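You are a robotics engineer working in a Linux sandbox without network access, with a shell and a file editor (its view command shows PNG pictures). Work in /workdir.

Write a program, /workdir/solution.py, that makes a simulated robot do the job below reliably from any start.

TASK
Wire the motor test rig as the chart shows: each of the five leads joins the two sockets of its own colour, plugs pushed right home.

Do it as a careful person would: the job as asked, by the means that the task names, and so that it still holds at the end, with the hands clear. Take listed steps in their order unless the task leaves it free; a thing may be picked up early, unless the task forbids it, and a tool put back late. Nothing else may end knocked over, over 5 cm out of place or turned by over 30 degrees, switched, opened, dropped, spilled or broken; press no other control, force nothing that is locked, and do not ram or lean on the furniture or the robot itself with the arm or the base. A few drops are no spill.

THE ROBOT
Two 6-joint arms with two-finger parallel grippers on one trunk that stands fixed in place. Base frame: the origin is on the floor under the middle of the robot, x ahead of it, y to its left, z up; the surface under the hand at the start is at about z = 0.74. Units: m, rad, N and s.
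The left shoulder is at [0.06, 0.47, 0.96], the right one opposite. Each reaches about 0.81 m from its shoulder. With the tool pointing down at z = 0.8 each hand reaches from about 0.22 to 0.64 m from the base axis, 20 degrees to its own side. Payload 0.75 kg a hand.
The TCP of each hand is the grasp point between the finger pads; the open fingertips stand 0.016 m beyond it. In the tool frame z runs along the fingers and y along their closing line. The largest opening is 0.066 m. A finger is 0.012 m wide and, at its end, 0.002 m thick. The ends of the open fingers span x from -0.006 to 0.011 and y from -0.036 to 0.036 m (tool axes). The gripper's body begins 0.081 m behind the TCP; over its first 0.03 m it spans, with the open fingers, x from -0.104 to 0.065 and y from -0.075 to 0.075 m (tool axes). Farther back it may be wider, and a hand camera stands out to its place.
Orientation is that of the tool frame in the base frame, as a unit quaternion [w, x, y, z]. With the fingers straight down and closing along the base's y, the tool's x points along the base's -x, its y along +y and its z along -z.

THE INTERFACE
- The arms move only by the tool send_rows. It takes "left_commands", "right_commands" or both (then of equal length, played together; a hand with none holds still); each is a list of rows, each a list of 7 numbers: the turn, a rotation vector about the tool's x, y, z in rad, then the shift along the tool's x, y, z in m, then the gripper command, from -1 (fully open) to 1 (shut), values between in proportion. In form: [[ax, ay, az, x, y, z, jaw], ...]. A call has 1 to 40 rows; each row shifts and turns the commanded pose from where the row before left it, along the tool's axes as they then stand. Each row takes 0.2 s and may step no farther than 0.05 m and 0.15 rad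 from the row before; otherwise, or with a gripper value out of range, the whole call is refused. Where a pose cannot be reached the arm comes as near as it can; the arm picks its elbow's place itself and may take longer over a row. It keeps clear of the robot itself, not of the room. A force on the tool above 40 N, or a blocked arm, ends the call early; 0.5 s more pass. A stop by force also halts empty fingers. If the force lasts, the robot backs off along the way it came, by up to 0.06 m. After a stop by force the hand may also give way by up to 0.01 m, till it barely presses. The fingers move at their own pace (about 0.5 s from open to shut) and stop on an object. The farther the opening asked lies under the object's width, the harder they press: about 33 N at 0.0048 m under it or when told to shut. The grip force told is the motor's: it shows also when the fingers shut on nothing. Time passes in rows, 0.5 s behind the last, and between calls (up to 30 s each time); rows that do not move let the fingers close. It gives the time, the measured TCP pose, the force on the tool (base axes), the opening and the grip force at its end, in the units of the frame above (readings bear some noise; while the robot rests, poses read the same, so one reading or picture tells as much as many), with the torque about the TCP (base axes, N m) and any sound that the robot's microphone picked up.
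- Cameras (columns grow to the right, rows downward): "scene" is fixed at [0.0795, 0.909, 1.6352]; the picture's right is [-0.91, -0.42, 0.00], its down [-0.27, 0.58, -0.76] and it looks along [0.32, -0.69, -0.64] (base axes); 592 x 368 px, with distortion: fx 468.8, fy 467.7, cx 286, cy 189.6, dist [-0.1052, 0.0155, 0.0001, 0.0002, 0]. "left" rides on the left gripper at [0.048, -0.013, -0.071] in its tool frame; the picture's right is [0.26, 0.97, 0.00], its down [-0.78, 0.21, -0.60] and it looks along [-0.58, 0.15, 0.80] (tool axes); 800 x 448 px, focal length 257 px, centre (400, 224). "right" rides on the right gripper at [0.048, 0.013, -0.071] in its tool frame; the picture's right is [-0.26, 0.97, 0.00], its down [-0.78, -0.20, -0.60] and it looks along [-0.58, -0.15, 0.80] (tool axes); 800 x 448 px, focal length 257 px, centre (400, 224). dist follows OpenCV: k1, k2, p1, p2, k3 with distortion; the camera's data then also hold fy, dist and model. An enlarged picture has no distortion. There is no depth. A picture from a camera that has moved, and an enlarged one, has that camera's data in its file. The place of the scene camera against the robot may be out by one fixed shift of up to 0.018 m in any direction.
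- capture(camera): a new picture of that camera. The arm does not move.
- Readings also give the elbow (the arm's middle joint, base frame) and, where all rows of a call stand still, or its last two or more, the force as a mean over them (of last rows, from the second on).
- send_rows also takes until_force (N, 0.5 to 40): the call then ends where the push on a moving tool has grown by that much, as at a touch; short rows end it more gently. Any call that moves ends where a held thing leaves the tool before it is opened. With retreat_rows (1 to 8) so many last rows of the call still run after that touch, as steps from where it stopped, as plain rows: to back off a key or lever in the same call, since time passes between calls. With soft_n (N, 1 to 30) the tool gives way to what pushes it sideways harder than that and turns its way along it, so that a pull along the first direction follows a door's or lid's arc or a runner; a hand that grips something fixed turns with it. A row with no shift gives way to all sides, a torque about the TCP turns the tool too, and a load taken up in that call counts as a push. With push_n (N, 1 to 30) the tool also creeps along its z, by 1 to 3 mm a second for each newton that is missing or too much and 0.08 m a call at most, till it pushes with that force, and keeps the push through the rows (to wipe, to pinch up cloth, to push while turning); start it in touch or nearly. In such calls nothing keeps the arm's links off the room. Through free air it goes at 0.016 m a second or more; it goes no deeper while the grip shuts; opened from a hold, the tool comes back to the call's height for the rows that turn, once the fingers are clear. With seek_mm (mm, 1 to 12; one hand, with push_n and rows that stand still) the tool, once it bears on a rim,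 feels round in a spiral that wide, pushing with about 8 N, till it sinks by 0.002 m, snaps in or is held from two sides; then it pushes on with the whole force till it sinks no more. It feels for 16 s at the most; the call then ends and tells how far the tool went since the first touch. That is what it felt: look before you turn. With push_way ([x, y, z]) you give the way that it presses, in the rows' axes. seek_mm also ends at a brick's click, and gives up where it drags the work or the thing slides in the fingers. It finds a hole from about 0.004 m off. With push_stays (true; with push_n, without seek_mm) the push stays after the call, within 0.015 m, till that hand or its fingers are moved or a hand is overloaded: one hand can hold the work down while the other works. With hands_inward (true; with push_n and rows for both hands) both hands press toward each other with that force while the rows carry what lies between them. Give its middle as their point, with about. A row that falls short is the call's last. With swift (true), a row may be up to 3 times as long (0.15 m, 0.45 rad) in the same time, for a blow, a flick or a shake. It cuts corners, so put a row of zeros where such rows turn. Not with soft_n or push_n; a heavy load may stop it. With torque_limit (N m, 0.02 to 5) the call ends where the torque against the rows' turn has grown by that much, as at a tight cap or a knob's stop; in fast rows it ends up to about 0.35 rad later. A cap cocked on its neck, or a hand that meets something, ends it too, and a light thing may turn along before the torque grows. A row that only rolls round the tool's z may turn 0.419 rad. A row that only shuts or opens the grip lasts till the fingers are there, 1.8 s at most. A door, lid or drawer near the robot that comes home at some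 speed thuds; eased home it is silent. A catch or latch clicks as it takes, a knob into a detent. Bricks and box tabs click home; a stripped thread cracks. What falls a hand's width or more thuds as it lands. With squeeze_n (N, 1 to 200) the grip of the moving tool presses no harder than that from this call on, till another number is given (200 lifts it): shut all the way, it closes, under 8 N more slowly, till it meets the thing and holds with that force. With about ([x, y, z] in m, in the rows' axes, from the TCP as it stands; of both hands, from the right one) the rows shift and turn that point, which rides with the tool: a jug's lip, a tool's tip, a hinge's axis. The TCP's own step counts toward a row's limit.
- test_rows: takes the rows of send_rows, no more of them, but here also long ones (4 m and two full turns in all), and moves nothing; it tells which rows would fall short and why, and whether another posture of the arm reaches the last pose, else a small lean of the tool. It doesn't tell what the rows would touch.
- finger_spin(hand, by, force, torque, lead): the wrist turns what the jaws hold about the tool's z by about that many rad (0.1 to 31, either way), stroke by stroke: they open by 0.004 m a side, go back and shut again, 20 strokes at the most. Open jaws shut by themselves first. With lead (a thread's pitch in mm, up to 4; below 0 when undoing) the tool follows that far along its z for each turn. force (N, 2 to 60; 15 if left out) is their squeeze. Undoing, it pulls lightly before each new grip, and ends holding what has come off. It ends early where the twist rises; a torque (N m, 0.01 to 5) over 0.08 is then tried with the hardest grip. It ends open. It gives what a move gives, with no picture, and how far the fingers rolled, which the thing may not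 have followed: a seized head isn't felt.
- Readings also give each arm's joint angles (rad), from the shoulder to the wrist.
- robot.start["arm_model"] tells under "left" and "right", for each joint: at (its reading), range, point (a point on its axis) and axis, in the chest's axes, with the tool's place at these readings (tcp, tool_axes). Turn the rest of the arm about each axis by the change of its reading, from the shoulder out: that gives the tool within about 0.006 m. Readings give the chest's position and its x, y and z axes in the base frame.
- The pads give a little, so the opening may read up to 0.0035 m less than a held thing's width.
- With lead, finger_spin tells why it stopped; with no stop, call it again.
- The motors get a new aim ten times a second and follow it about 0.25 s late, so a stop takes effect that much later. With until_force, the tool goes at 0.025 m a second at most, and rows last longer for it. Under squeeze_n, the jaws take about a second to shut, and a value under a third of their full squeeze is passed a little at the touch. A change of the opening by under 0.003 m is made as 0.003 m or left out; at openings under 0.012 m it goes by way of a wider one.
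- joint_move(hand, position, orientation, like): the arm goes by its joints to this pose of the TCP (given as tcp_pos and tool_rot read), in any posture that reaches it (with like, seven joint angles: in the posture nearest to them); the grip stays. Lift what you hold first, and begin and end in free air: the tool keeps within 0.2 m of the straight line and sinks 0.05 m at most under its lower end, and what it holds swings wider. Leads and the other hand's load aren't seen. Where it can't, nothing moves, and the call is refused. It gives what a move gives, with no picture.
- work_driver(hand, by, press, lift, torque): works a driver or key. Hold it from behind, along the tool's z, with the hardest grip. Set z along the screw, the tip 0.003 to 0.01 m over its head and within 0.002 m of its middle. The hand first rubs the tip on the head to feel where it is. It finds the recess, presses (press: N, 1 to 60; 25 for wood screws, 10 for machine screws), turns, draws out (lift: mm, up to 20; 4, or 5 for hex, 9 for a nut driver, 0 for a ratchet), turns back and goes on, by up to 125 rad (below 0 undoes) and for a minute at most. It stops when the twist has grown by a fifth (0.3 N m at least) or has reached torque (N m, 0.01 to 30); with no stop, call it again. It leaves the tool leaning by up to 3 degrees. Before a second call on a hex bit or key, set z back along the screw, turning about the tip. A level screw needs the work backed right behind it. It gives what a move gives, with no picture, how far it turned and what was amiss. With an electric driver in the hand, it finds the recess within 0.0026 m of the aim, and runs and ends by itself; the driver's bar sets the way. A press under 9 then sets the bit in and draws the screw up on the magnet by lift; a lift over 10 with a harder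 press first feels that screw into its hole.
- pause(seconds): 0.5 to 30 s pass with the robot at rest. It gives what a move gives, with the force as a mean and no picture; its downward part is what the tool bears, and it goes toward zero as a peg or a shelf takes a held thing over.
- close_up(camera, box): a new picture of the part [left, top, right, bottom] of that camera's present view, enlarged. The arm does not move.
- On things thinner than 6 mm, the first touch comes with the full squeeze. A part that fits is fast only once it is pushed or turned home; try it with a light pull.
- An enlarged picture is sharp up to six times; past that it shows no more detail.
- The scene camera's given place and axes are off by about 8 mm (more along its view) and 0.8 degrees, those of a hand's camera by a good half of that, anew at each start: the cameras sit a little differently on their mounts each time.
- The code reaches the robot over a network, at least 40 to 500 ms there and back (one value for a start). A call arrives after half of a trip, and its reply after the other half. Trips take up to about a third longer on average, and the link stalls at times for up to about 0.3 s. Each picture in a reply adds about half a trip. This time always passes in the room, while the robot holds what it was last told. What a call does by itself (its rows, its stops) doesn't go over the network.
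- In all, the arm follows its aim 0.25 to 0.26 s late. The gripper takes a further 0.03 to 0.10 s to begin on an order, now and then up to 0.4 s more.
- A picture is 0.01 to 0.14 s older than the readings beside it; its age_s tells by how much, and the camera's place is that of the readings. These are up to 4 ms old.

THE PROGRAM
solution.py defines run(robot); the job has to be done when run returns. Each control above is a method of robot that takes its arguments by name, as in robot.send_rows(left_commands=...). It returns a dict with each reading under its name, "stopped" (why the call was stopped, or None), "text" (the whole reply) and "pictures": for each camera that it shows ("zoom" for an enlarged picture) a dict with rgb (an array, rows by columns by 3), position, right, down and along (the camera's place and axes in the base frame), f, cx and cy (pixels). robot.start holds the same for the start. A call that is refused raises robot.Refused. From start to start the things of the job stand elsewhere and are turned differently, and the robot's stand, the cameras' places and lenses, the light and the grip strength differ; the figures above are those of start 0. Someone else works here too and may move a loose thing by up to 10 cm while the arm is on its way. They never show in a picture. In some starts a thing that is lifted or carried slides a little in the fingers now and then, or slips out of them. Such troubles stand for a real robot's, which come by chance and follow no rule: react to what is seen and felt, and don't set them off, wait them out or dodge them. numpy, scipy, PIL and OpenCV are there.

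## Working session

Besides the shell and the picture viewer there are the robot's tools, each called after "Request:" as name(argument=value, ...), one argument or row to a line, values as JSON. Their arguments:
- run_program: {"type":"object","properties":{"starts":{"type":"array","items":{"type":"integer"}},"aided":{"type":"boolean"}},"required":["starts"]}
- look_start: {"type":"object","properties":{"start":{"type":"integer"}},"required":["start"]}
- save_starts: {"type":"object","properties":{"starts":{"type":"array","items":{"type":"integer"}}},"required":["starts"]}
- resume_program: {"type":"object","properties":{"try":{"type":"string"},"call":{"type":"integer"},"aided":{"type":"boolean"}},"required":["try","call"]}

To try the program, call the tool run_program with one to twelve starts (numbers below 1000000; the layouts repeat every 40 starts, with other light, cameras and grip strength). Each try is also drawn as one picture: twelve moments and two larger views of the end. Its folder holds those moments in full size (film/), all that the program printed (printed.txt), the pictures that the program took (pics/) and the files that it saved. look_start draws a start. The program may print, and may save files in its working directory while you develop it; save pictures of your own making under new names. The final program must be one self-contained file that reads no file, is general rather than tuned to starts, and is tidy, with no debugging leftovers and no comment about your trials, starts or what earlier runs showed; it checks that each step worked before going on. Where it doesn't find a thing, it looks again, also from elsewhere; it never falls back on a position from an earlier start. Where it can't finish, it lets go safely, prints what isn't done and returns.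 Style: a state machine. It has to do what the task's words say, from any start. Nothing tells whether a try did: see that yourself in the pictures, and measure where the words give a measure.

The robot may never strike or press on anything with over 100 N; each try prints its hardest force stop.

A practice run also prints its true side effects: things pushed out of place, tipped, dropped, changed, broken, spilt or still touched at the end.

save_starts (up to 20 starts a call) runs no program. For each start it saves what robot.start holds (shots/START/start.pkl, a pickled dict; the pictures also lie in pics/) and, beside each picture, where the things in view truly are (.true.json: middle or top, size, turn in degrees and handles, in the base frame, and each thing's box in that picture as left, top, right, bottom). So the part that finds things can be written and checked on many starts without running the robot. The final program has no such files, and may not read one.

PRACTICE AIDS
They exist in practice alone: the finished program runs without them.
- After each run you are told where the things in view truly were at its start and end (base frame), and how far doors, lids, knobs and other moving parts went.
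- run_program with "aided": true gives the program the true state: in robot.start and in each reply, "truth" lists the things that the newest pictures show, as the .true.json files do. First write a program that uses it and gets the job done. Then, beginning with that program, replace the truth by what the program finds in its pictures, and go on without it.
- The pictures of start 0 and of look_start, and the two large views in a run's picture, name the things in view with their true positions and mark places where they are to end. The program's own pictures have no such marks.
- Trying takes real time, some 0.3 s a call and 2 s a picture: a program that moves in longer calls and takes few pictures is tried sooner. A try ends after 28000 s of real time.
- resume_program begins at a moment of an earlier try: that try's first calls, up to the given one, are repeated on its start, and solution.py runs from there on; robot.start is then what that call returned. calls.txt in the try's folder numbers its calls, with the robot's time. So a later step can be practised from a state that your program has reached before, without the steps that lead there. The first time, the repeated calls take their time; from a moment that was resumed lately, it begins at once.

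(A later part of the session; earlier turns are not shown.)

Request:
run_program(
  starts=[5001,5002,5005,5007,5008,5011,5013,5014,5017,5019,5020,5022],
)

```text
start 5001: the program ran to its end; ended at 1001 s after 601 calls; force stops 0; side effects: none; picture: runs/037_start5001/film.png
truly, at the start (base frame, m): blue lead middle [0.282, -0.101, 0.742]; blue plug middle [0.269, 0.068, 0.745], turned 5.0 degrees; blue plug middle [0.294, -0.269, 0.745], turned 4.0 degrees; red lead middle [0.298, 0.036, 0.742]; red plug middle [0.288, 0.204, 0.745], turned 178.0 degrees; red plug middle [0.308, -0.133, 0.745], turned 6.0 degrees; green lead middle [0.47, -0.08, 0.742]; green plug middle [0.459, 0.089, 0.745], turned -178.0 degrees; green plug middle [0.483, -0.249, 0.745], turned 4.0 degrees; black lead middle [0.447, 0.04, 0.743]; black plug middle [0.413, 0.206, 0.745], turned -173.0 degrees; black plug middle [0.486, -0.124, 0.746], turned -77.0 degrees; yellow lead middle [0.385, -0.023, 0.742]; yellow plug middle [0.348, 0.141, 0.745], turned -169.0 degrees; yellow plug middle [0.424, -0.188, 0.745], turned 14.0 degrees; wiring chart middle [0.695, -0.06, 0.873], turned -90.0 degrees
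truly, at the end (base frame, m): blue lead middle [0.426, -0.163, 0.777]; blue plug middle [0.484, -0.035, 0.778], turned 91.0 degrees; blue plug middle [0.484, -0.286, 0.778], turned 90.0 degrees; red lead middle [0.4, 0.089, 0.766]; red plug middle [0.484, 0.17, 0.778], turned -87.0 degrees; red plug middle [0.484, 0.006, 0.778], turned 89.0 degrees; green lead middle [0.398, -0.181, 0.76]; green plug middle [0.484, -0.117, 0.778], turned 37.0 degrees; green plug middle [0.484, -0.245, 0.778], turned 93.0 degrees; black lead middle [0.394, 0.089, 0.762]; black plug middle [0.484, 0.13, 0.778], turned 48.0 degrees; black plug middle [0.484, 0.047, 0.778], turned -90.0 degrees; yellow lead middle [0.396, -0.14, 0.765]; yellow plug middle [0.484, -0.076, 0.778], turned 90.0 degrees; yellow plug middle [0.484, -0.204, 0.778], turned 90.0 degrees; scrap tray middle [0.45, -0.525, 0.751], turned -90.0 degrees
seated 10 picks 13 troubles 0 real 816 cpu 46

start 5002: the program ran to its end; ended at 896 s after 540 calls; force stops 0; side effects: none; picture: runs/037_start5002/film.png
truly, at the start (base frame, m): blue lead middle [0.334, 0.013, 0.742]; blue plug middle [0.339, 0.182, 0.745], turned -1.0 degrees; blue plug middle [0.329, -0.156, 0.745], turned 75.0 degrees; red lead middle [0.372, -0.042, 0.742]; red plug middle [0.378, 0.127, 0.745], turned 172.0 degrees; red plug middle [0.366, -0.211, 0.745], turned 0.0 degrees; green lead middle [0.406, -0.046, 0.742]; green plug middle [0.407, 0.122, 0.745], turned 180.0 degrees; green plug middle [0.405, -0.215, 0.745], turned 1.0 degrees; black lead middle [0.476, 0.125, 0.742]; black plug middle [0.517, 0.288, 0.745], turned 165.0 degrees; black plug middle [0.436, -0.04, 0.745], turned -13.0 degrees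; yellow lead middle [0.491, -0.068, 0.742]; yellow plug middle [0.509, 0.1, 0.745], turned 172.0 degrees; yellow plug middle [0.474, -0.236, 0.745], turned -5.0 degrees; wiring chart middle [0.746, -0.023, 0.873], turned -90.0 degrees
truly, at the end (base frame, m): blue lead middle [0.475, -0.114, 0.776]; blue plug middle [0.534, 0.014, 0.778], turned 92.0 degrees; blue plug middle [0.534, -0.236, 0.778], turned 92.0 degrees; red lead middle [0.45, 0.139, 0.765]; red plug middle [0.534, 0.221, 0.778], turned 103.0 degrees; red plug middle [0.534, 0.056, 0.778], turned 89.0 degrees; green lead middle [0.446, -0.139, 0.762]; green plug middle [0.534, -0.067, 0.778], turned 90.0 degrees; green plug middle [0.534, -0.195, 0.778], turned 161.0 degrees; black lead middle [0.447, 0.136, 0.759]; black plug middle [0.534, 0.18, 0.778], turned -84.0 degrees; black plug middle [0.534, 0.097, 0.778], turned 89.0 degrees; yellow lead middle [0.45, -0.097, 0.76]; yellow plug middle [0.534, -0.026, 0.778], turned -89.0 degrees; yellow plug middle [0.534, -0.154, 0.778], turned -90.0 degrees; clutch nut middle [0.36, -0.57, 0.746], turned -90.0 degrees
fetch: stopped in row 4 (left hand): the force on the tool changed by as much as was asked; the commanded pose now lies on the row's line, as far along as the tool got
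seated 10 picks 14 troubles 1 real 719 cpu 38

start 5005: the program ran to its end; ended at 752 s after 469 calls; force stops 0; side effects: none; picture: runs/037_start5005/film.png
truly, at the start (base frame, m): blue lead middle [0.275, -0.099, 0.742]; blue plug middle [0.275, 0.07, 0.745], turned 1.0 degrees; blue plug middle [0.275, -0.268, 0.745], turned 0.0 degrees; red lead middle [0.317, 0.046, 0.742]; red plug middle [0.328, 0.214, 0.745], turned 171.0 degrees; red plug middle [0.307, -0.123, 0.745], turned -1.0 degrees; green lead middle [0.335, -0.101, 0.742]; green plug middle [0.357, 0.067, 0.745], turned 173.0 degrees; green plug middle [0.315, -0.269, 0.745], turned -6.0 degrees; black lead middle [0.39, 0.093, 0.742]; black plug middle [0.389, 0.261, 0.745], turned 180.0 degrees; black plug middle [0.392, -0.077, 0.745], turned 2.0 degrees; yellow lead middle [0.409, -0.013, 0.742]; yellow plug middle [0.418, 0.156, 0.745], turned 158.0 degrees; yellow plug middle [0.389, -0.181, 0.745], turned -43.0 degrees; wiring chart middle [0.695, -0.01, 0.873], turned -90.0 degrees
truly, at the end (base frame, m): blue lead middle [0.426, -0.113, 0.775]; blue plug middle [0.484, 0.015, 0.778], turned 93.0 degrees; blue plug middle [0.484, -0.236, 0.778], turned 122.0 degrees; red lead middle [0.4, 0.138, 0.765]; red plug middle [0.484, 0.221, 0.778], turned -62.0 degrees; red plug middle [0.484, 0.056, 0.778], turned 92.0 degrees; green lead middle [0.397, -0.13, 0.762]; green plug middle [0.484, -0.067, 0.778], turned -85.0 degrees; green plug middle [0.484, -0.195, 0.778], turned 144.0 degrees; black lead middle [0.395, 0.138, 0.76]; black plug middle [0.484, 0.18, 0.778], turned -89.0 degrees; black plug middle [0.484, 0.097, 0.778], turned -92.0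 degrees; yellow lead middle [0.397, -0.088, 0.759]; yellow plug middle [0.484, -0.026, 0.778], turned -90.0 degrees; yellow plug middle [0.484, -0.154, 0.778], turned 136.0 degrees; clutch nut middle [0.31, -0.57, 0.746], turned -90.0 degrees
seated 10 picks 11 troubles 0 real 567 cpu 30

start 5007: the program ran to its end; ended at 1368 s after 725 calls; force stops 0; side effects: none; picture: runs/037_start5007/film.png
truly, at the start (base frame, m): blue lead middle [0.324, -0.194, 0.742]; blue plug middle [0.292, -0.028, 0.745], turned -1.0 degrees; blue plug middle [0.356, -0.359, 0.745], turned -6.0 degrees; red lead middle [0.343, -0.118, 0.743]; red plug middle [0.378, 0.047, 0.745], turned 172.0 degrees; red plug middle [0.308, -0.283, 0.745], turned -21.0 degrees; green lead middle [0.468, -0.172, 0.743]; green plug middle [0.523, -0.012, 0.746], turned -96.0 degrees; green plug middle [0.414, -0.332, 0.745], turned -10.0 degrees; black lead middle [0.435, -0.081, 0.742]; black plug middle [0.445, 0.087, 0.745], turned 175.0 degrees; black plug middle [0.414, -0.249, 0.745], turned -9.0 degrees; yellow lead middle [0.503, -0.088, 0.742]; yellow plug middle [0.52, 0.08, 0.745], turned 172.0 degrees; yellow plug middle [0.488, -0.256, 0.745], turned 55.0 degrees; scrap tray middle [0.5, -0.575, 0.751], turned -90.0 degrees
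truly, at the end (base frame, m): blue lead middle [0.475, -0.21, 0.773]; blue plug middle [0.534, -0.085, 0.778], turned 92.0 degrees; blue plug middle [0.534, -0.336, 0.778], turned 90.0 degrees; red lead middle [0.448, 0.038, 0.771]; red plug middle [0.534, 0.121, 0.778], turned -90.0 degrees; red plug middle [0.533, -0.044, 0.778], turned -91.0 degrees; green lead middle [0.447, -0.232, 0.76]; green plug middle [0.534, -0.167, 0.778], turned 87.0 degrees; green plug middle [0.534, -0.295, 0.778], turned 92.0 degrees; black lead middle [0.443, 0.037, 0.759]; black plug middle [0.534, 0.079, 0.778], turned -90.0 degrees; black plug middle [0.534, -0.003, 0.778], turned -88.0 degrees; yellow lead middle [0.449, -0.179, 0.76]; yellow plug middle [0.534, -0.126, 0.778], turned -90.0 degrees; yellow plug middle [0.534, -0.254, 0.778], turned -94.0 degrees; scrap tray middle [0.5, -0.575, 0.751], turned -90.0 degrees
fetch: stopped in row 8 (left hand): the force on the tool changed by as much as was asked; the commanded pose now lies on the row's line, as far along as the tool got
seated 10 picks 19 troubles 1 real 1061 cpu 63

start 5008: the program ran to its end; ended at 759 s after 474 calls; force stops 0; side effects: none; picture: runs/037_start5008/film.png
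truly, at the start (base frame, m): blue lead middle [0.315, -0.112, 0.742]; blue plug middle [0.337, 0.056, 0.745], turned -7.0 degrees; blue plug middle [0.294, -0.279, 0.745], turned -7.0 degrees; red lead middle [0.366, 0.051, 0.742]; red plug middle [0.366, 0.22, 0.745], turned 174.0 degrees; red plug middle [0.366, -0.118, 0.745], turned 2.0 degrees; green lead middle [0.391, -0.107, 0.742]; green plug middle [0.391, 0.062, 0.745], turned -180.0 degrees; green plug middle [0.393, -0.276, 0.745], turned 1.0 degrees; black lead middle [0.438, -0.088, 0.742]; black plug middle [0.44, 0.081, 0.745], turned 179.0 degrees; black plug middle [0.437, -0.257, 0.745], turned 0.0 degrees; yellow lead middle [0.499, -0.193, 0.742]; yellow plug middle [0.514, -0.025, 0.745], turned 173.0 degrees; yellow plug middle [0.485, -0.362, 0.745], turned -4.0 degrees; wiring chart middle [0.745, -0.06, 0.873], turned -90.0 degrees
truly, at the end (base frame, m): blue lead middle [0.476, -0.163, 0.775]; blue plug middle [0.534, -0.035, 0.778], turned 92.0 degrees; blue plug middle [0.534, -0.286, 0.778], turned -86.0 degrees; red lead middle [0.451, 0.088, 0.764]; red plug middle [0.534, 0.171, 0.778], turned -68.0 degrees; red plug middle [0.534, 0.006, 0.778], turned 89.0 degrees; green lead middle [0.447, -0.177, 0.762]; green plug middle [0.534, -0.117, 0.778], turned -90.0 degrees; green plug middle [0.534, -0.245, 0.778], turned 118.0 degrees; black lead middle [0.443, 0.089, 0.765]; black plug middle [0.534, 0.13, 0.778], turned 90.0 degrees; black plug middle [0.534, 0.047, 0.778], turned 89.0 degrees; yellow lead middle [0.448, -0.145, 0.759]; yellow plug middle [0.534, -0.076, 0.778], turned 89.0 degrees; yellow plug middle [0.534, -0.204, 0.778], turned -124.0 degrees; clutch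 nut middle [0.36, -0.62, 0.746], turned -90.0 degrees
seated 10 picks 11 troubles 0 real 622 cpu 30

start 5011: the program ran to its end; ended at 1006 s after 555 calls; force stops 0; side effects: none; picture: runs/037_start5011/film.png
truly, at the start (base frame, m): blue lead middle [0.248, -0.048, 0.742]; blue plug middle [0.256, 0.121, 0.745], turned -2.0 degrees; blue plug middle [0.241, -0.217, 0.745], turned 44.0 degrees; red lead middle [0.318, -0.109, 0.742]; red plug middle [0.315, 0.06, 0.745], turned 175.0 degrees; red plug middle [0.32, -0.278, 0.745], turned 3.0 degrees; green lead middle [0.467, -0.015, 0.742]; green plug middle [0.459, 0.154, 0.745], turned -177.0 degrees; green plug middle [0.476, -0.184, 0.745], turned 11.0 degrees; black lead middle [0.399, -0.071, 0.742]; black plug middle [0.396, 0.097, 0.745], turned -180.0 degrees; black plug middle [0.403, -0.24, 0.745], turned 2.0 degrees; yellow lead middle [0.463, -0.091, 0.743]; yellow plug middle [0.472, 0.079, 0.745], turned -8.0 degrees; yellow plug middle [0.475, -0.259, 0.745], turned 149.0 degrees; wiring chart middle [0.696, -0.098, 0.873], turned -89.0 degrees
truly, at the end (base frame, m): blue lead middle [0.426, -0.163, 0.775]; blue plug middle [0.484, -0.035, 0.778], turned 92.0 degrees; blue plug middle [0.484, -0.286, 0.778], turned 90.0 degrees; red lead middle [0.399, 0.089, 0.77]; red plug middle [0.484, 0.171, 0.778], turned -44.0 degrees; red plug middle [0.484, 0.006, 0.778], turned 88.0 degrees; green lead middle [0.399, -0.169, 0.762]; green plug middle [0.484, -0.117, 0.778], turned -90.0 degrees; green plug middle [0.484, -0.245, 0.778], turned -90.0 degrees; black lead middle [0.393, 0.088, 0.765]; black plug middle [0.484, 0.13, 0.778], turned 90.0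 degrees; black plug middle [0.484, 0.047, 0.778], turned 90.0 degrees; yellow lead middle [0.399, -0.147, 0.76]; yellow plug middle [0.484, -0.076, 0.778], turned 80.0 degrees; yellow plug middle [0.484, -0.204, 0.778], turned 91.0 degrees; scrap tray middle [0.45, -0.525, 0.751], turned -90.0 degrees
lift: stopped in row 3 (right hand): the held thing left the tool; the commanded pose is now the measured one
seated 10 picks 13 troubles 1 real 797 cpu 40

start 5013: the program ran to its end; ended at 991 s after 542 calls; force stops 0; side effects: none; picture: runs/037_start5013/film.png
truly, at the start (base frame, m): blue lead middle [0.252, 0.033, 0.742]; blue plug middle [0.227, 0.2, 0.745], turned 9.0 degrees; blue plug middle [0.276, -0.134, 0.745], turned 8.0 degrees; red lead middle [0.325, -0.021, 0.742]; red plug middle [0.326, 0.147, 0.745], turned -96.0 degrees; red plug middle [0.312, -0.187, 0.745], turned -8.0 degrees; green lead middle [0.319, -0.008, 0.744]; green plug middle [0.272, 0.155, 0.745], turned 169.0 degrees; green plug middle [0.365, -0.171, 0.745], turned -26.0 degrees; black lead middle [0.458, 0.05, 0.742]; black plug middle [0.454, 0.219, 0.745], turned -179.0 degrees; black plug middle [0.463, -0.119, 0.745], turned 2.0 degrees; yellow lead middle [0.422, -0.048, 0.742]; yellow plug middle [0.418, 0.121, 0.745], turned 180.0 degrees; yellow plug middle [0.427, -0.217, 0.745], turned 3.0 degrees; wiring chart middle [0.695, -0.01, 0.873], turned -90.0 degrees
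truly, at the end (base frame, m): blue lead middle [0.426, -0.113, 0.775]; blue plug middle [0.484, 0.015, 0.778], turned 93.0 degrees; blue plug middle [0.484, -0.236, 0.778], turned -131.0 degrees; red lead middle [0.4, 0.138, 0.764]; red plug middle [0.484, 0.221, 0.778], turned 90.0 degrees; red plug middle [0.484, 0.056, 0.778], turned 93.0 degrees; green lead middle [0.397, -0.13, 0.761]; green plug middle [0.484, -0.067, 0.778], turned 91.0 degrees; green plug middle [0.484, -0.195, 0.778], turned -102.0 degrees; black lead middle [0.395, 0.133, 0.76]; black plug middle [0.484, 0.18, 0.778], turned 91.0 degrees; black plug middle [0.484, 0.097, 0.778], turned 65.0 degrees; yellow lead middle [0.397, -0.092, 0.761]; yellow plug middle [0.484, -0.026, 0.778], turned 90.0 degrees; yellow plug middle [0.484, -0.154, 0.778], turned -104.0 degrees; clutch nut middle [0.31, -0.57, 0.746], turned -90.0 degrees
seated 10 picks 12 troubles 0 real 737 cpu 37

start 5014: the program ran to its end; ended at 926 s after 473 calls; force stops 0; side effects: none; picture: runs/037_start5014/film.png
truly, at the start (base frame, m): blue lead middle [0.323, -0.068, 0.742]; blue plug middle [0.333, 0.101, 0.745], turned -3.0 degrees; blue plug middle [0.312, -0.237, 0.745], turned -4.0 degrees; red lead middle [0.389, 0.114, 0.742]; red plug middle [0.404, 0.282, 0.745], turned 173.0 degrees; red plug middle [0.374, -0.054, 0.745], turned -3.0 degrees; green lead middle [0.411, -0.117, 0.742]; green plug middle [0.421, 0.051, 0.745], turned 94.0 degrees; green plug middle [0.401, -0.286, 0.745], turned -2.0 degrees; black lead middle [0.425, 0.035, 0.742]; black plug middle [0.411, 0.203, 0.745], turned -176.0 degrees; black plug middle [0.441, -0.133, 0.745], turned 6.0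 degrees; yellow lead middle [0.477, -0.075, 0.742]; yellow plug middle [0.486, 0.094, 0.745], turned 175.0 degrees; yellow plug middle [0.469, -0.244, 0.745], turned -2.0 degrees
truly, at the end (base frame, m): blue lead middle [0.476, -0.113, 0.775]; blue plug middle [0.534, 0.015, 0.778], turned 92.0 degrees; blue plug middle [0.534, -0.236, 0.778], turned -97.0 degrees; red lead middle [0.45, 0.138, 0.766]; red plug middle [0.534, 0.056, 0.778], turned 89.0 degrees; green lead middle [0.447, -0.131, 0.763]; green plug middle [0.534, -0.067, 0.778], turned -90.0 degrees; green plug middle [0.534, -0.195, 0.778], turned -87.0 degrees; black lead middle [0.444, 0.137, 0.761]; black plug middle [0.534, 0.18, 0.778], turned 98.0 degrees; black plug middle [0.534, 0.097, 0.778], turned 90.0 degrees; yellow lead middle [0.447, -0.091, 0.76]; yellow plug middle [0.534, -0.026, 0.778], turned -90.0 degrees; yellow plug middle [0.534, -0.154, 0.778], turned 94.0 degrees; clutch nut middle [0.36, -0.57, 0.746], turned -90.0 degrees; scrap tray middle [0.5, -0.475, 0.751], turned -90.0 degrees
seated 10 picks 11 troubles 0 real 674 cpu 31

start 5017: the program ran to its end; ended at 788 s after 511 calls; force stops 1, the hardest at 40 N; side effects: none; picture: runs/037_start5017/film.png
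truly, at the start (base frame, m): blue lead middle [0.332, -0.1, 0.742]; blue plug middle [0.338, 0.069, 0.745], turned -1.0 degrees; blue plug middle [0.326, -0.269, 0.745], turned -11.0 degrees; red lead middle [0.369, -0.063, 0.742]; red plug middle [0.377, 0.106, 0.745], turned 172.0 degrees; red plug middle [0.362, -0.231, 0.745], turned -1.0 degrees; green lead middle [0.394, -0.191, 0.742]; green plug middle [0.396, -0.022, 0.745], turned 179.0 degrees; green plug middle [0.394, -0.36, 0.745], turned 1.0 degrees; black lead middle [0.428, -0.066, 0.742]; black plug middle [0.434, 0.103, 0.745], turned 177.0 degrees; black plug middle [0.423, -0.235, 0.745], turned -1.0 degrees; yellow lead middle [0.489, -0.22, 0.742]; yellow plug middle [0.527, -0.055, 0.745], turned 165.0 degrees; yellow plug middle [0.452, -0.385, 0.745], turned -12.0 degrees
truly, at the end (base frame, m): blue lead middle [0.477, -0.213, 0.776]; blue plug middle [0.534, -0.085, 0.778], turned 91.0 degrees; blue plug middle [0.534, -0.336, 0.778], turned 90.0 degrees; red lead middle [0.45, 0.039, 0.768]; red plug middle [0.534, 0.121, 0.778], turned -87.0 degrees; red plug middle [0.534, -0.044, 0.778], turned 90.0 degrees; green lead middle [0.446, -0.23, 0.764]; green plug middle [0.534, -0.167, 0.778], turned 50.0 degrees; green plug middle [0.534, -0.295, 0.778], turned 89.0 degrees; black lead middle [0.445, 0.04, 0.763]; black plug middle [0.534, 0.08, 0.778], turned 90.0 degrees; black plug middle [0.534, -0.003, 0.778], turned 91.0 degrees; yellow lead middle [0.448, -0.192, 0.761]; yellow plug middle [0.534, -0.126, 0.778], turned 89.0 degrees; yellow plug middle [0.534, -0.254, 0.778], turned -142.0 degrees; clutch nut middle [0.36, -0.67, 0.746], turned -90.0 degrees
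push: stopped in row 2 (right hand): the force on the tool passed its limit at 40 N (the readings are from after the stop); the commanded pose is now the measured one
seated 10 picks 12 troubles 0 real 616 cpu 33

start 5019: the program ran to its end; ended at 1002 s after 588 calls; force stops 1, the hardest at 40 N; side effects: none; picture: runs/037_start5019/film.png
truly, at the start (base frame, m): blue lead middle [0.254, 0.046, 0.742]; blue plug middle [0.236, 0.214, 0.745], turned 7.0 degrees; blue plug middle [0.272, -0.122, 0.745], turned 6.0 degrees; red lead middle [0.324, 0.046, 0.742]; red plug middle [0.317, 0.215, 0.745], turned 177.0 degrees; red plug middle [0.331, -0.123, 0.745], turned 4.0 degrees; green lead middle [0.46, -0.143, 0.742]; green plug middle [0.481, 0.024, 0.745], turned 173.0 degrees; green plug middle [0.44, -0.311, 0.745], turned -6.0 degrees; black lead middle [0.414, 0.048, 0.742]; black plug middle [0.426, 0.214, 0.745], turned -170.0 degrees; black plug middle [0.389, -0.117, 0.745], turned -14.0 degrees; yellow lead middle [0.41, 0.043, 0.744]; yellow plug middle [0.363, 0.206, 0.745], turned 24.0 degrees; yellow plug middle [0.455, -0.121, 0.745], turned -173.0 degrees; wiring chart middle [0.693, -0.009, 0.873], turned -90.0 degrees
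truly, at the end (base frame, m): blue lead middle [0.426, -0.113, 0.775]; blue plug middle [0.484, 0.015, 0.778], turned 92.0 degrees; blue plug middle [0.484, -0.236, 0.778], turned 88.0 degrees; red lead middle [0.4, 0.138, 0.764]; red plug middle [0.484, 0.221, 0.778], turned 88.0 degrees; red plug middle [0.484, 0.056, 0.778], turned 86.0 degrees; green lead middle [0.399, -0.122, 0.764]; green plug middle [0.484, -0.067, 0.778], turned -91.0 degrees; green plug middle [0.484, -0.195, 0.778], turned 89.0 degrees; black lead middle [0.395, 0.14, 0.758]; black plug middle [0.483, 0.18, 0.778], turned -90.0 degrees; black plug middle [0.484, 0.097, 0.778], turned -91.0 degrees; yellow lead middle [0.398, -0.089, 0.76]; yellow plug middle [0.484, -0.026, 0.778], turned 90.0 degrees; yellow plug middle [0.484, -0.154, 0.778], turned -116.0 degrees; clutch nut middle [0.31, -0.57, 0.746], turned -90.0 degrees
push: stopped in row 2 (left hand): the force on the tool passed its limit at 40 N (the readings are from after the stop); the commanded pose is now the measured one
seated 10 picks 13 troubles 0 real 809 cpu 41

start 5020: the program ran to its end; ended at 1181 s after 683 calls; force stops 0; side effects: none; picture: runs/037_start5020/film.png
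truly, at the start (base frame, m): blue lead middle [0.273, -0.028, 0.742]; blue plug middle [0.28, 0.141, 0.745], turned -2.0 degrees; blue plug middle [0.266, -0.197, 0.745], turned -2.0 degrees; red lead middle [0.32, 0.099, 0.742]; red plug middle [0.331, 0.268, 0.745], turned 170.0 degrees; red plug middle [0.309, -0.07, 0.745], turned -4.0 degrees; green lead middle [0.35, 0.206, 0.742]; green plug middle [0.344, 0.375, 0.745], turned -178.0 degrees; green plug middle [0.357, 0.037, 0.745], turned 3.0 degrees; black lead middle [0.473, 0.149, 0.742]; black plug middle [0.459, 0.318, 0.745], turned -176.0 degrees; black plug middle [0.489, -0.019, 0.745], turned 6.0 degrees; yellow lead middle [0.44, -0.036, 0.742]; yellow plug middle [0.448, 0.132, 0.745], turned 176.0 degrees; yellow plug middle [0.434, -0.205, 0.745], turned -1.0 degrees; scrap tray middle [0.45, -0.375, 0.751], turned -90.0 degrees
truly, at the end (base frame, m): blue lead middle [0.425, -0.013, 0.775]; blue plug middle [0.484, 0.115, 0.778], turned -90.0 degrees; blue plug middle [0.484, -0.136, 0.778], turned -90.0 degrees; red lead middle [0.4, 0.238, 0.764]; red plug middle [0.484, 0.321, 0.778], turned 89.0 degrees; red plug middle [0.484, 0.156, 0.778], turned 67.0 degrees; green lead middle [0.399, -0.022, 0.761]; green plug middle [0.484, 0.033, 0.778], turned -90.0 degrees; green plug middle [0.484, -0.095, 0.778], turned 90.0 degrees; black lead middle [0.391, 0.24, 0.767]; black plug middle [0.484, 0.28, 0.778], turned 89.0 degrees; black plug middle [0.484, 0.197, 0.778], turned -173.0 degrees; yellow lead middle [0.411, -0.011, 0.758]; yellow plug middle [0.484, 0.074, 0.778], turned -88.0 degrees; yellow plug middle [0.484, -0.054, 0.778], turned -88.0 degrees; clutch nut middle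 [0.31, -0.47, 0.746], turned -90.0 degrees
seated 10 picks 16 troubles 0 real 896 cpu 52

start 5022: the program ran to its end; ended at 1336 s after 769 calls; force stops 1, the hardest at 40 N; side effects: none; picture: runs/037_start5022/film.png
truly, at the start (base frame, m): blue lead middle [0.246, 0.039, 0.742]; blue plug middle [0.229, 0.208, 0.745], turned 6.0 degrees; blue plug middle [0.263, -0.129, 0.745], turned -73.0 degrees; red lead middle [0.341, 0.114, 0.742]; red plug middle [0.349, 0.283, 0.745], turned 173.0 degrees; red plug middle [0.333, -0.055, 0.745], turned -1.0 degrees; green lead middle [0.368, -0.039, 0.742]; green plug middle [0.352, 0.129, 0.745], turned -174.0 degrees; green plug middle [0.385, -0.207, 0.745], turned 7.0 degrees; black lead middle [0.473, -0.023, 0.742]; black plug middle [0.482, 0.145, 0.745], turned 176.0 degrees; black plug middle [0.465, -0.192, 0.745], turned -2.0 degrees; yellow lead middle [0.392, 0.066, 0.742]; yellow plug middle [0.394, 0.234, 0.745], turned 174.0 degrees; yellow plug middle [0.427, -0.097, 0.745], turned 150.0 degrees
truly, at the end (base frame, m): blue lead middle [0.426, -0.063, 0.774]; blue plug middle [0.484, 0.065, 0.778], turned 91.0 degrees; blue plug middle [0.484, -0.186, 0.778], turned -92.0 degrees; red lead middle [0.4, 0.19, 0.765]; red plug middle [0.484, 0.271, 0.778], turned 89.0 degrees; red plug middle [0.484, 0.106, 0.778], turned -86.0 degrees; green lead middle [0.394, -0.081, 0.767]; green plug middle [0.484, -0.017, 0.778], turned 89.0 degrees; green plug middle [0.484, -0.145, 0.778], turned 72.0 degrees; black lead middle [0.443, 0.153, 0.773]; black plug middle [0.484, 0.229, 0.778], turned 90.0 degrees; black plug middle [0.484, 0.147, 0.778], turned -88.0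 degrees; yellow lead middle [0.398, -0.041, 0.757]; yellow plug middle [0.484, 0.024, 0.778], turned -90.0 degrees; yellow plug middle [0.484, -0.104, 0.778], turned 96.0 degrees; clutch nut middle [0.31, -0.52, 0.746], turned -90.0 degrees
push: stopped in row 2 (right hand): the force on the tool passed its limit at 40 N (the readings are from after the stop); the commanded pose is now the measured one
seated 10 picks 18 troubles 0 real 1005 cpu 64
```

```bash
cd /workdir; python3 tmp/ev.py '037_*' | cut -c1-260
```

```text
== 037_start5001 s Fbla? s Fgre s bla1 bla2 gre6 gre8 red0 red3 Fyel s yel7 yel5 blu9 
  519 take blue 280.8 -61.5 114 -> 4 right 22 0; grip 19 off -0.1 0.1 0.9 w 0.0097; line; MISS; line; in; push
  601 END picks 13 troubles 0
== 037_start5002 gre8 gre6 bla1 Fbla 
  186 fetch yellow 501.9 95.6; fetch cost 4.5 least 1.5 28; pinch left 485.1 5.8 heading -63 tilt 15 off -0.2 1.2 -2.4 w 0.002 to 359.8 240.7; 204 STOP stopped in row 4 (left hand): the force on the tool changed by as much as was asked; the c
   bla2 red0 
  285 take red 349.9 -21.6 -102 -> 3 left 27 0; grip 19 off 0.3 -1.6 1.2 w 0.0099; line; in; push; 318 socket 0.87 0.49 0.9 -2
   Fyel s yel5 yel7 
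  422 take blue 322.3 -152.7 -91 -> 9 right 22 0; grip 19 off 2.5 -1.6 1.1 w 0.0096; line; in; push; press 9; NOSNAP(15.3)
   blu4 
  540 END picks 14 troubles 1
== 037_start5005 yel7 yel5 gre8 gre6 blu9 blu4 Fbla s bla1 bla2 red0 red3 
  469 END picks 11 troubles 0
== 037_start5007 gre6 Fyel s 
  108 take green 419.1 -443.4 -95 -> 8 right 17 0; grip 19 off -0.2 -1.3 0.4 w 0.0097; line; MISS; line; in; push; 156 socket 0.99 0.7 -0.1 0
   s Fbla? s Fyel Fbla s yel7 Fbla yel5 blu9 blu4 Fbla 
  460 fetch red 398.0 -252.5; fetch cost 4.8 least 2.8 26; pinch left 444.0 -61.6 heading -58 tilt 28 off 1.4 -0.9 0.3 w 0.0016 to 476.0 169.9; 476 STOP stopped in row 8 (left hand): the force on the tool changed by as much as was asked; the c
   bla1 bla2 Fred s Fred s 
  607 take red 424.2 -50.4 -123 -> 3 left 27 16; grip 19 off -1.7 -2.2 -2.2 w 0.0101; line(p-9 0.79 tip -21.7,-1.5,-2.5); line; in; push; 646 socket 0.61 0.0 7.0 -4
   red0 
  725 END picks 19 troubles 1
== 037_start5008 yel5 yel7 gre8 
  162 take green 387.7 19.7 85 -> 6 right 27 0; grip 19 off -0.1 -0.8 -1.6 w 0.0099; line; in; push; 193 socket 1.0 0.69 -0.3 0
   blu9 blu4 red0 red3 Fbla s bla1 bla2 
  474 END picks 11 troubles 0
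== 037_start5011 
  56 take yellow 473.0 74.8 90 -> 5 right 22 -24; grip 27 off -3.6 2.8 -6.2 w 0.0086; 66 STOP  stopped in row 3 (right hand): the held thing left the tool; the commanded pose is now th
   Fgre s yel7 yel5 
  175 take green 338.8 -342.7 -49 -> 8 right 22 0; grip 19 off 0.3 0.0 0.5 w 0.0098; line; MISS; line; MISS; line; in; push
   gre6 blu9 s blu4 Fbla s bla1 bla2 red0 red3 
  555 END picks 13 troubles 1
== 037_start5013 bla1 bla2 gre8 gre6 Fred s red0 s red3 Fyel s yel7 yel5 blu9 s blu4 
  542 END picks 12 troubles 0
== 037_start5014 yel7 yel5 gre8 gre6 blu9 blu4 Fbla s bla1 bla2 red0 red3 
  473 END picks 11 troubles 0
== 037_start5017 yel5 yel7 gre6 gre8 blu9 blu4 Fbla s bla1 
  328 take black 398.1 -86.2 -52 -> 2 right 22 8; grip 19 off -0.4 0.1 -1.3 w 0.0099; line; in; 352 STOP  stopped in row 2 (right hand): the force on the tool passed its limit at 40 N (the readin; push
   Fred s red3 s red0 
  511 END picks 12 troubles 0
== 037_start5019 yel7 Fgre yel5 gre8 gre6 blu9 s blu4 Fbla s 
  343 take black 417.7 317.9 -42 -> 1 left 17 -16; grip 19 off 0.5 -0.6 -2.3 w 0.0106; line; in; 374 STOP  stopped in row 2 (left hand): the force on the tool passed its limit at 40 N (the reading; push
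   bla2 Fred s 
  454 take red 315.5 330.0 70 -> 0 left 22 0; grip 19 off 0.6 1.2 0.8 w 0.0099; line; MISS; line; MISS; line; in; push
   red3 
  588 END picks 13 troubles 0
== 037_start5020 s Fbla? s yel5 yel7 Fgre s gre6 
  270 fetch green 372.3 100.6; fetch cost 3.3 least 3.3 16; pinch left 455.2 120.5 heading -43 tilt 15 off 4.5 0.3 -1.1 w 0.0 to 439.8 225.9; drawn w 0.0
  289 take green 360.5 200.7 -157 -> 8 left 22 0 relay; grip 19 off 0.5 0.6 0.8 w 0.0099; lay 306.1 66.9 46
   gre8 
  344 take blue 280.9 139.3 88 -> 4 left 22 0; grip 19 off 0.8 -0.5 2.2 w 0.0099; line(p21 0.94 tip -20.4,-0.2,6.9); line; in; push
   blu9 Fbla s bla1 bla2 Fred s red0 s 
  611 take red 305.2 79.7 -104 -> 3 left 17 0; grip 19 off -0.8 0.0 1.7 w 0.0099; line(p9 0.95 tip -19.3,-0.2,1.8); line; in; push
  683 END picks 16 troubles 0
== 037_start5022 
  60 fetch black 481.9 142.7; fetch cost 4.7 least 1.4 28; pinch left 477.4 79.3 heading 20 tilt 28 off 1.7 -1.9 0.2 w 0.0 to 316.0 267.3; drawn w 0.0
   s Fbla? s Fbla? yel7 yel5 Fgre s bla1 
  334 fetch black 372.3 291.6; fetch cost 5.5 least 5.0 16; pinch left 312.8 306.3 heading 103 tilt 15 off 0.6 -1.6 -2.8 w 0.0 to 344.1 121.9; drawn w 0.0
   bla2 Fred red0 red3 blu9 s 
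  532 take blue 264.0 31.0 117 -> 4 right 22 0; grip 19 off -0.7 -0.9 1.5 w 0.0097; line; in; 563 STOP  stopped in row 2 (right hand): the force on the tool passed its limit at 40 N (the readin; push
   Fgre s Fgre s gre8 s gre6 
  769 END picks 18 troubles 0
```

```bash
cd /workdir && ls && wc -l src/* && grep -n "def push" -A60 src/80_job.py src/50_station.py src/40_arm.py | head -150
```

```text
pics
runs
shots
solution.py
src
start0
tmp
   160 src/00_head.py
   145 src/10_view.py
    69 src/15_fingers.py
   182 src/20_rig.py
   201 src/30_plug.py
    90 src/35_cord.py
   156 src/40_arm.py
   196 src/50_station.py
   182 src/60_plan.py
   113 src/70_bench.py
   526 src/80_job.py
     4 src/90_run.py
  2024 total
src/80_job.py:401:    def push(self):
src/80_job.py-402-        """Push straight on, harder and harder, till the plug snaps home; where it binds, rock it."""
src/80_job.py-403-        station, arm = self.station, self.arm
src/80_job.py-404-        aside, station.heard, most = self.tip() * [0, 1, 1], "", 0
src/80_job.py-405-        self.pushes += 1
src/80_job.py-406-        rocks = [] if self.nearly_home else [(20, rock) for rock in ROCKS]
src/80_job.py-407-        try:
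src/80_job.py-408-            for force, sways in [(force, STILL) for force in (7, 11, 14, 17, 20)] + rocks:
src/80_job.py-409-                most = min(force, most + (32 - np.linalg.norm(arm.force)) / 2) if force > 11 else force
src/80_job.py-410-                self.bear(self.tip()[0] + 0.001, aside, most, sways)
src/80_job.py-411-                trace("   bear", len(sways), mm(self.tip()), round(np.linalg.norm(arm.force)), level=1)
src/80_job.py-412-                if "snap" in station.heard or self.tip()[0] > PIN_LENGTH + 0.006:
src/80_job.py-413-                    break
src/80_job.py-414-            if "snap" in station.heard:
src/80_job.py-415-                self.bear(self.tip()[0] + 0.001, aside, most)
src/80_job.py-416-            self.bear(self.tip()[0], aside, 0)
src/80_job.py-417-        except Trouble as trouble:
src/80_job.py-418-            print(f"push: {trouble}")
src/80_job.py-419-        trace("  push", station.heard or "NO SNAP", mm(self.tip()))
src/80_job.py-420-        if self.nearly_home or "snap" in station.heard or not self.holding() or self.tip()[0] > 0.014:
src/80_job.py-421-            return self.release
src/80_job.py-422-        if self.tip()[0] < 0.007 and self.k not in station.seated:
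src/80_job.py-423-            return self.back_off
src/80_job.py-424-        return self.regrip if self.pushes < 3 else self.release
src/80_job.py-425-
src/80_job.py-426-    def regrip(self):
src/80_job.py-427-        """Let a half-way plug straighten itself in its socket, and take it again."""
src/80_job.py-428-        self.station.grip(self.arm, NARROW)
src/80_job.py-429-        self.station.track(self.arm, self.aim(self.tip()[0] - 0.001), learn=0)
src/80_job.py-430-        self.station.grip(self.arm, 0)
src/80_job.py-431-        return self.push if self.holding() else self.release
src/80_job.py-432-
src/80_job.py-433-    def release(self):
src/80_job.py-434-        station, arm = self.station, self.arm
src/80_job.py-435-        station.seated += [self.k] * (self.k not in station.seated)
src/80_job.py-436-        self.unsure, self.checks = self.unsure | {self.k}, 0
src/80_job.py-437-        station.grip(arm, NARROW + 0.003)
src/80_job.py-438-        station.move(arm, arm.pose @ frame(p=-0.06 * Z), step=0.015, rest=3)
src/80_job.py-439-        return self.judge(arm, self.k)
src/80_job.py-440-
src/80_job.py-441-    def judge(self, arm, k):
src/80_job.py-442-        """See whether a socket has its plug right home, and give the state that follows from it."""
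src/80_job.py-443-        station, colour = self.station, SOCKETS[k][0]
src/80_job.py-444-        out, clear = station.inspect(arm, k)
src/80_job.py-445-        self.looks[k] += 1
src/80_job.py-446-        if not clear and self.looks[k] < len(SIDES):
src/80_job.py-447-            return self.check
src/80_job.py-448-        self.unsure.discard(k)
src/80_job.py-449-        self.proud.discard(k)
src/80_job.py-450-        self.colour, self.looks[k] = colour, 0
src/80_job.py-451-        if out is None:
src/80_job.py-452-            station.seated.remove(k)
src/80_job.py-453-            self.failures[colour] += 0.7
src/80_job.py-454-            self.last_seen[colour] = station.socket(k)[:3, 3]
src/80_job.py-455-        elif out > HOME + SLACK * self.presses[k]:
src/80_job.py-456-            self.proud.add(k)
src/80_job.py-457-            if self.presses[k] < MOST_PRESSES:
src/80_job.py-458-                self.k, self.depth = k, PIN_LENGTH - out
src/80_job.py-459-                return self.press_again
src/80_job.py-460-        else:
src/80_job.py-461-            self.failures[colour] *= 0
```

```bash
cd /workdir && for r in 5017 5019 5022; do echo == $r; grep -n -i "bear\|stop" runs/037_start$r/trace.txt | head -60; done
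```

```text
== 5017
58:.73    bear 1 8.4 -0.4 1.1 15
59:.74    bear 1 11.2 -0.3 1.0 26
60:.75    bear 1 15.8 -0.6 1.1 23
97:.109    bear 1 5.1 -0.7 0.4 15
98:.110    bear 1 8.7 -0.6 0.5 13
99:.111    bear 1 11.2 -0.7 0.4 21
100:.112    bear 1 15.6 -0.6 0.5 21
130:.143    bear 1 5.0 -0.0 -0.2 14
131:.144    bear 1 9.7 0.1 0.0 15
132:.145    bear 1 11.9 0.2 -0.5 22
133:.146    bear 1 16.6 0.3 -0.1 20
169:.181    bear 1 8.8 -0.5 0.3 12
170:.182    bear 1 10.7 -0.3 0.2 22
171:.183    bear 1 11.5 -0.2 0.1 24
172:.184    bear 1 15.6 -0.2 0.8 21
204:.217    bear 1 5.9 0.2 0.6 15
205:.218    bear 1 9.2 0.0 1.0 15
206:.219    bear 1 11.4 0.2 0.7 23
207:.220    bear 1 16.1 -0.1 0.9 18
237:.251    bear 1 5.8 0.3 0.7 20
238:.252    bear 1 10.3 0.1 0.8 21
239:.253    bear 1 12.2 0.4 0.5 29
240:.254    bear 1 16.1 0.3 0.9 24
299:.316    bear 1 6.0 0.3 0.8 19
300:.317    bear 1 10.2 0.1 0.9 19
301:.318    bear 1 12.1 0.1 0.6 27
302:.319    bear 1 16.8 -0.0 0.7 27
327:.350    bear 1 4.9 -0.5 0.8 18
328:.351    bear 1 9.4 -1.1 1.3 22
329:.352    bear 1 14.5 -0.4 1.0 19
330:352 STOP heard: snap | stops so far: 1, the hardest at 40 N | stopped in row 2 (right hand): the force on the tool passed its limit at 40 N (the readings are from after the stop); the commanded pose is now the measured one
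375:.413    bear 1 8.2 -0.1 0.4 15
376:.414    bear 1 10.7 -0.2 0.5 19
377:.415    bear 1 12.1 -0.2 0.5 26
378:.416    bear 1 16.4 -0.3 0.6 22
408:.466    bear 1 10.5 -0.4 1.1 24
409:.467    bear 1 11.4 -0.6 0.9 20
410:.468    bear 1 13.2 -0.6 1.1 17
411:.469    bear 1 15.9 -0.8 0.9 33
== 5019
64:.81    bear 1 8.6 -0.1 0.3 17
65:.82    bear 1 9.8 -0.3 0.0 17
66:.83    bear 1 10.3 -0.3 0.0 23
67:.84    bear 1 11.2 -0.4 0.1 26
68:.85    bear 1 15.5 -0.4 0.9 27
125:.142    bear 1 8.4 -0.0 -0.2 16
126:.143    bear 1 10.4 -0.1 -0.3 23
127:.144    bear 1 11.3 -0.2 -0.5 25
128:.145    bear 1 15.5 -0.3 -0.4 26
160:.180    bear 1 4.5 -0.4 0.4 15
161:.181    bear 1 8.0 -0.3 0.4 12
162:.182    bear 1 10.3 -0.5 0.3 18
163:.183    bear 1 14.6 -0.4 0.3 17
192:.217    bear 1 5.4 0.2 0.5 12
193:.218    bear 1 9.5 0.0 1.7 18
194:.219    bear 1 10.1 0.2 1.8 19
195:.220    bear 1 11.5 0.3 1.2 29
196:.221    bear 1 16.7 0.2 1.3 26
226:.256    bear 1 6.4 0.4 0.0 14
227:.257    bear 1 11.0 0.4 0.1 15
228:.258    bear 1 13.2 0.5 -0.1 24
229:.259    bear 1 17.5 0.4 -0.2 22
272:.306    bear 1 4.1 -0.0 0.1 10
273:.307    bear 1 5.5 -0.2 0.3 10
274:.308    bear 1 8.6 -0.6 1.4 14
275:.309    bear 1 10.4 -0.6 1.4 26
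276:.310    bear 1 10.5 -0.6 1.2 32
277:.311    bear 10 17.7 -0.2 0.6 14
332:.369    bear 1 5.5 -0.0 2.3 16
333:.370    bear 1 5.8 -0.1 2.7 16
334:.371    bear 1 6.4 -0.2 3.0 16
335:.372    bear 1 7.7 -0.2 3.6 21
336:.373    bear 1 9.6 -0.5 4.5 29
337:.374    bear 10 25.1 0.2 5.0 11
338:374 STOP stops so far: 1, the hardest at 40 N | stopped in row 2 (left hand): the force on the tool passed its limit at 40 N (the readings are from after the stop); the commanded pose is now the measured one
365:.404    bear 1 5.7 -0.2 0.3 10
366:.405    bear 1 10.5 -0.1 0.9 17
367:.406    bear 1 12.1 -0.2 1.1 26
368:.407    bear 1 16.5 -0.3 1.2 21
440:.511    bear 1 8.3 0.1 0.7 17
441:.512    bear 1 9.6 0.6 0.7 17
442:.513    bear 1 10.2 0.7 0.7 25
443:.514    bear 1 14.1 0.6 1.3 20
467:.545    bear 1 5.7 0.1 0.7 7
468:.546    bear 1 10.4 0.4 1.6 19
469:.547    bear 1 12.4 0.4 1.3 28
470:.548    bear 1 16.4 0.3 1.3 26
== 5022
228:.211    bear 1 4.5 -0.3 0.8 17
229:.212    bear 1 8.8 -0.8 1.4 10
230:.213    bear 1 10.4 -0.4 1.3 24
231:.214    bear 1 15.2 -0.5 1.5 23
262:.245    bear 1 6.3 -0.5 -0.3 12
263:.246    bear 1 11.3 -0.4 -0.2 15
264:.247    bear 1 13.5 -0.4 -0.3 26
265:.248    bear 1 17.8 -0.5 -0.2 23
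342:.322    bear 1 8.7 0.5 0.4 11
343:.323    bear 1 10.6 0.5 0.2 16
344:.324    bear 1 11.5 0.4 0.4 20
345:.325    bear 1 12.0 0.5 0.4 23
346:.326    bear 1 16.3 0.5 0.4 24
402:.376    bear 1 6.6 0.5 0.1 17
403:.377    bear 1 11.0 0.3 -0.1 14
404:.378    bear 1 12.9 0.3 -0.0 24
405:.379    bear 1 16.8 0.6 0.3 21
448:.428    bear 1 5.4 -0.0 0.1 13
449:.429    bear 1 9.8 0.1 0.1 12
450:.430    bear 1 12.0 -0.1 0.2 22
451:.431    bear 1 16.6 -0.0 0.2 21
477:.464    bear 1 5.9 -0.3 0.3 15
478:.465    bear 1 9.8 0.0 0.9 14
479:.466    bear 1 12.2 -0.3 1.0 24
480:.467    bear 1 12.6 -0.3 1.0 22
481:.468    bear 1 13.0 -0.4 1.1 29
482:.469    bear 10 17.7 -0.3 0.4 15
511:.508    bear 1 8.2 0.3 1.0 12
512:.509    bear 1 10.0 0.4 0.9 20
513:.510    bear 1 11.2 0.7 0.8 26
514:.511    bear 1 15.2 0.6 0.9 26
550:.558    bear 1 8.1 -0.0 0.0 27
551:.559    bear 1 9.1 0.2 0.3 32
552:.560    bear 1 9.4 0.2 0.2 33
553:.561    bear 1 9.5 0.2 0.2 28
554:.562    bear 1 10.0 0.1 0.1 14
555:.563    bear 10 15.0 -0.1 1.1 13
556:563 STOP stops so far: 1, the hardest at 40 N | stopped in row 2 (right hand): the force on the tool passed its limit at 40 N (the readings are from after the stop); the commanded pose is now the measured one
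629:.677    bear 1 7.9 0.8 -0.6 17
630:.678    bear 1 8.2 1.1 -0.7 28
631:.679    bear 1 8.2 1.0 -0.7 28
632:.680    bear 1 8.4 1.1 -0.7 28
633:.681    bear 1 8.8 1.1 -0.8 28
634:.682    bear 10 19.7 0.7 1.0 15
664:.723    bear 1 8.2 0.0 1.4 14
665:.724    bear 1 10.5 1.4 0.7 24
666:.725    bear 1 10.9 1.7 0.3 30
667:.726    bear 1 11.0 1.5 0.3 27
668:.727    bear 1 11.9 1.3 -0.4 33
669:.728    bear 10 20.6 0.5 0.5 13
```

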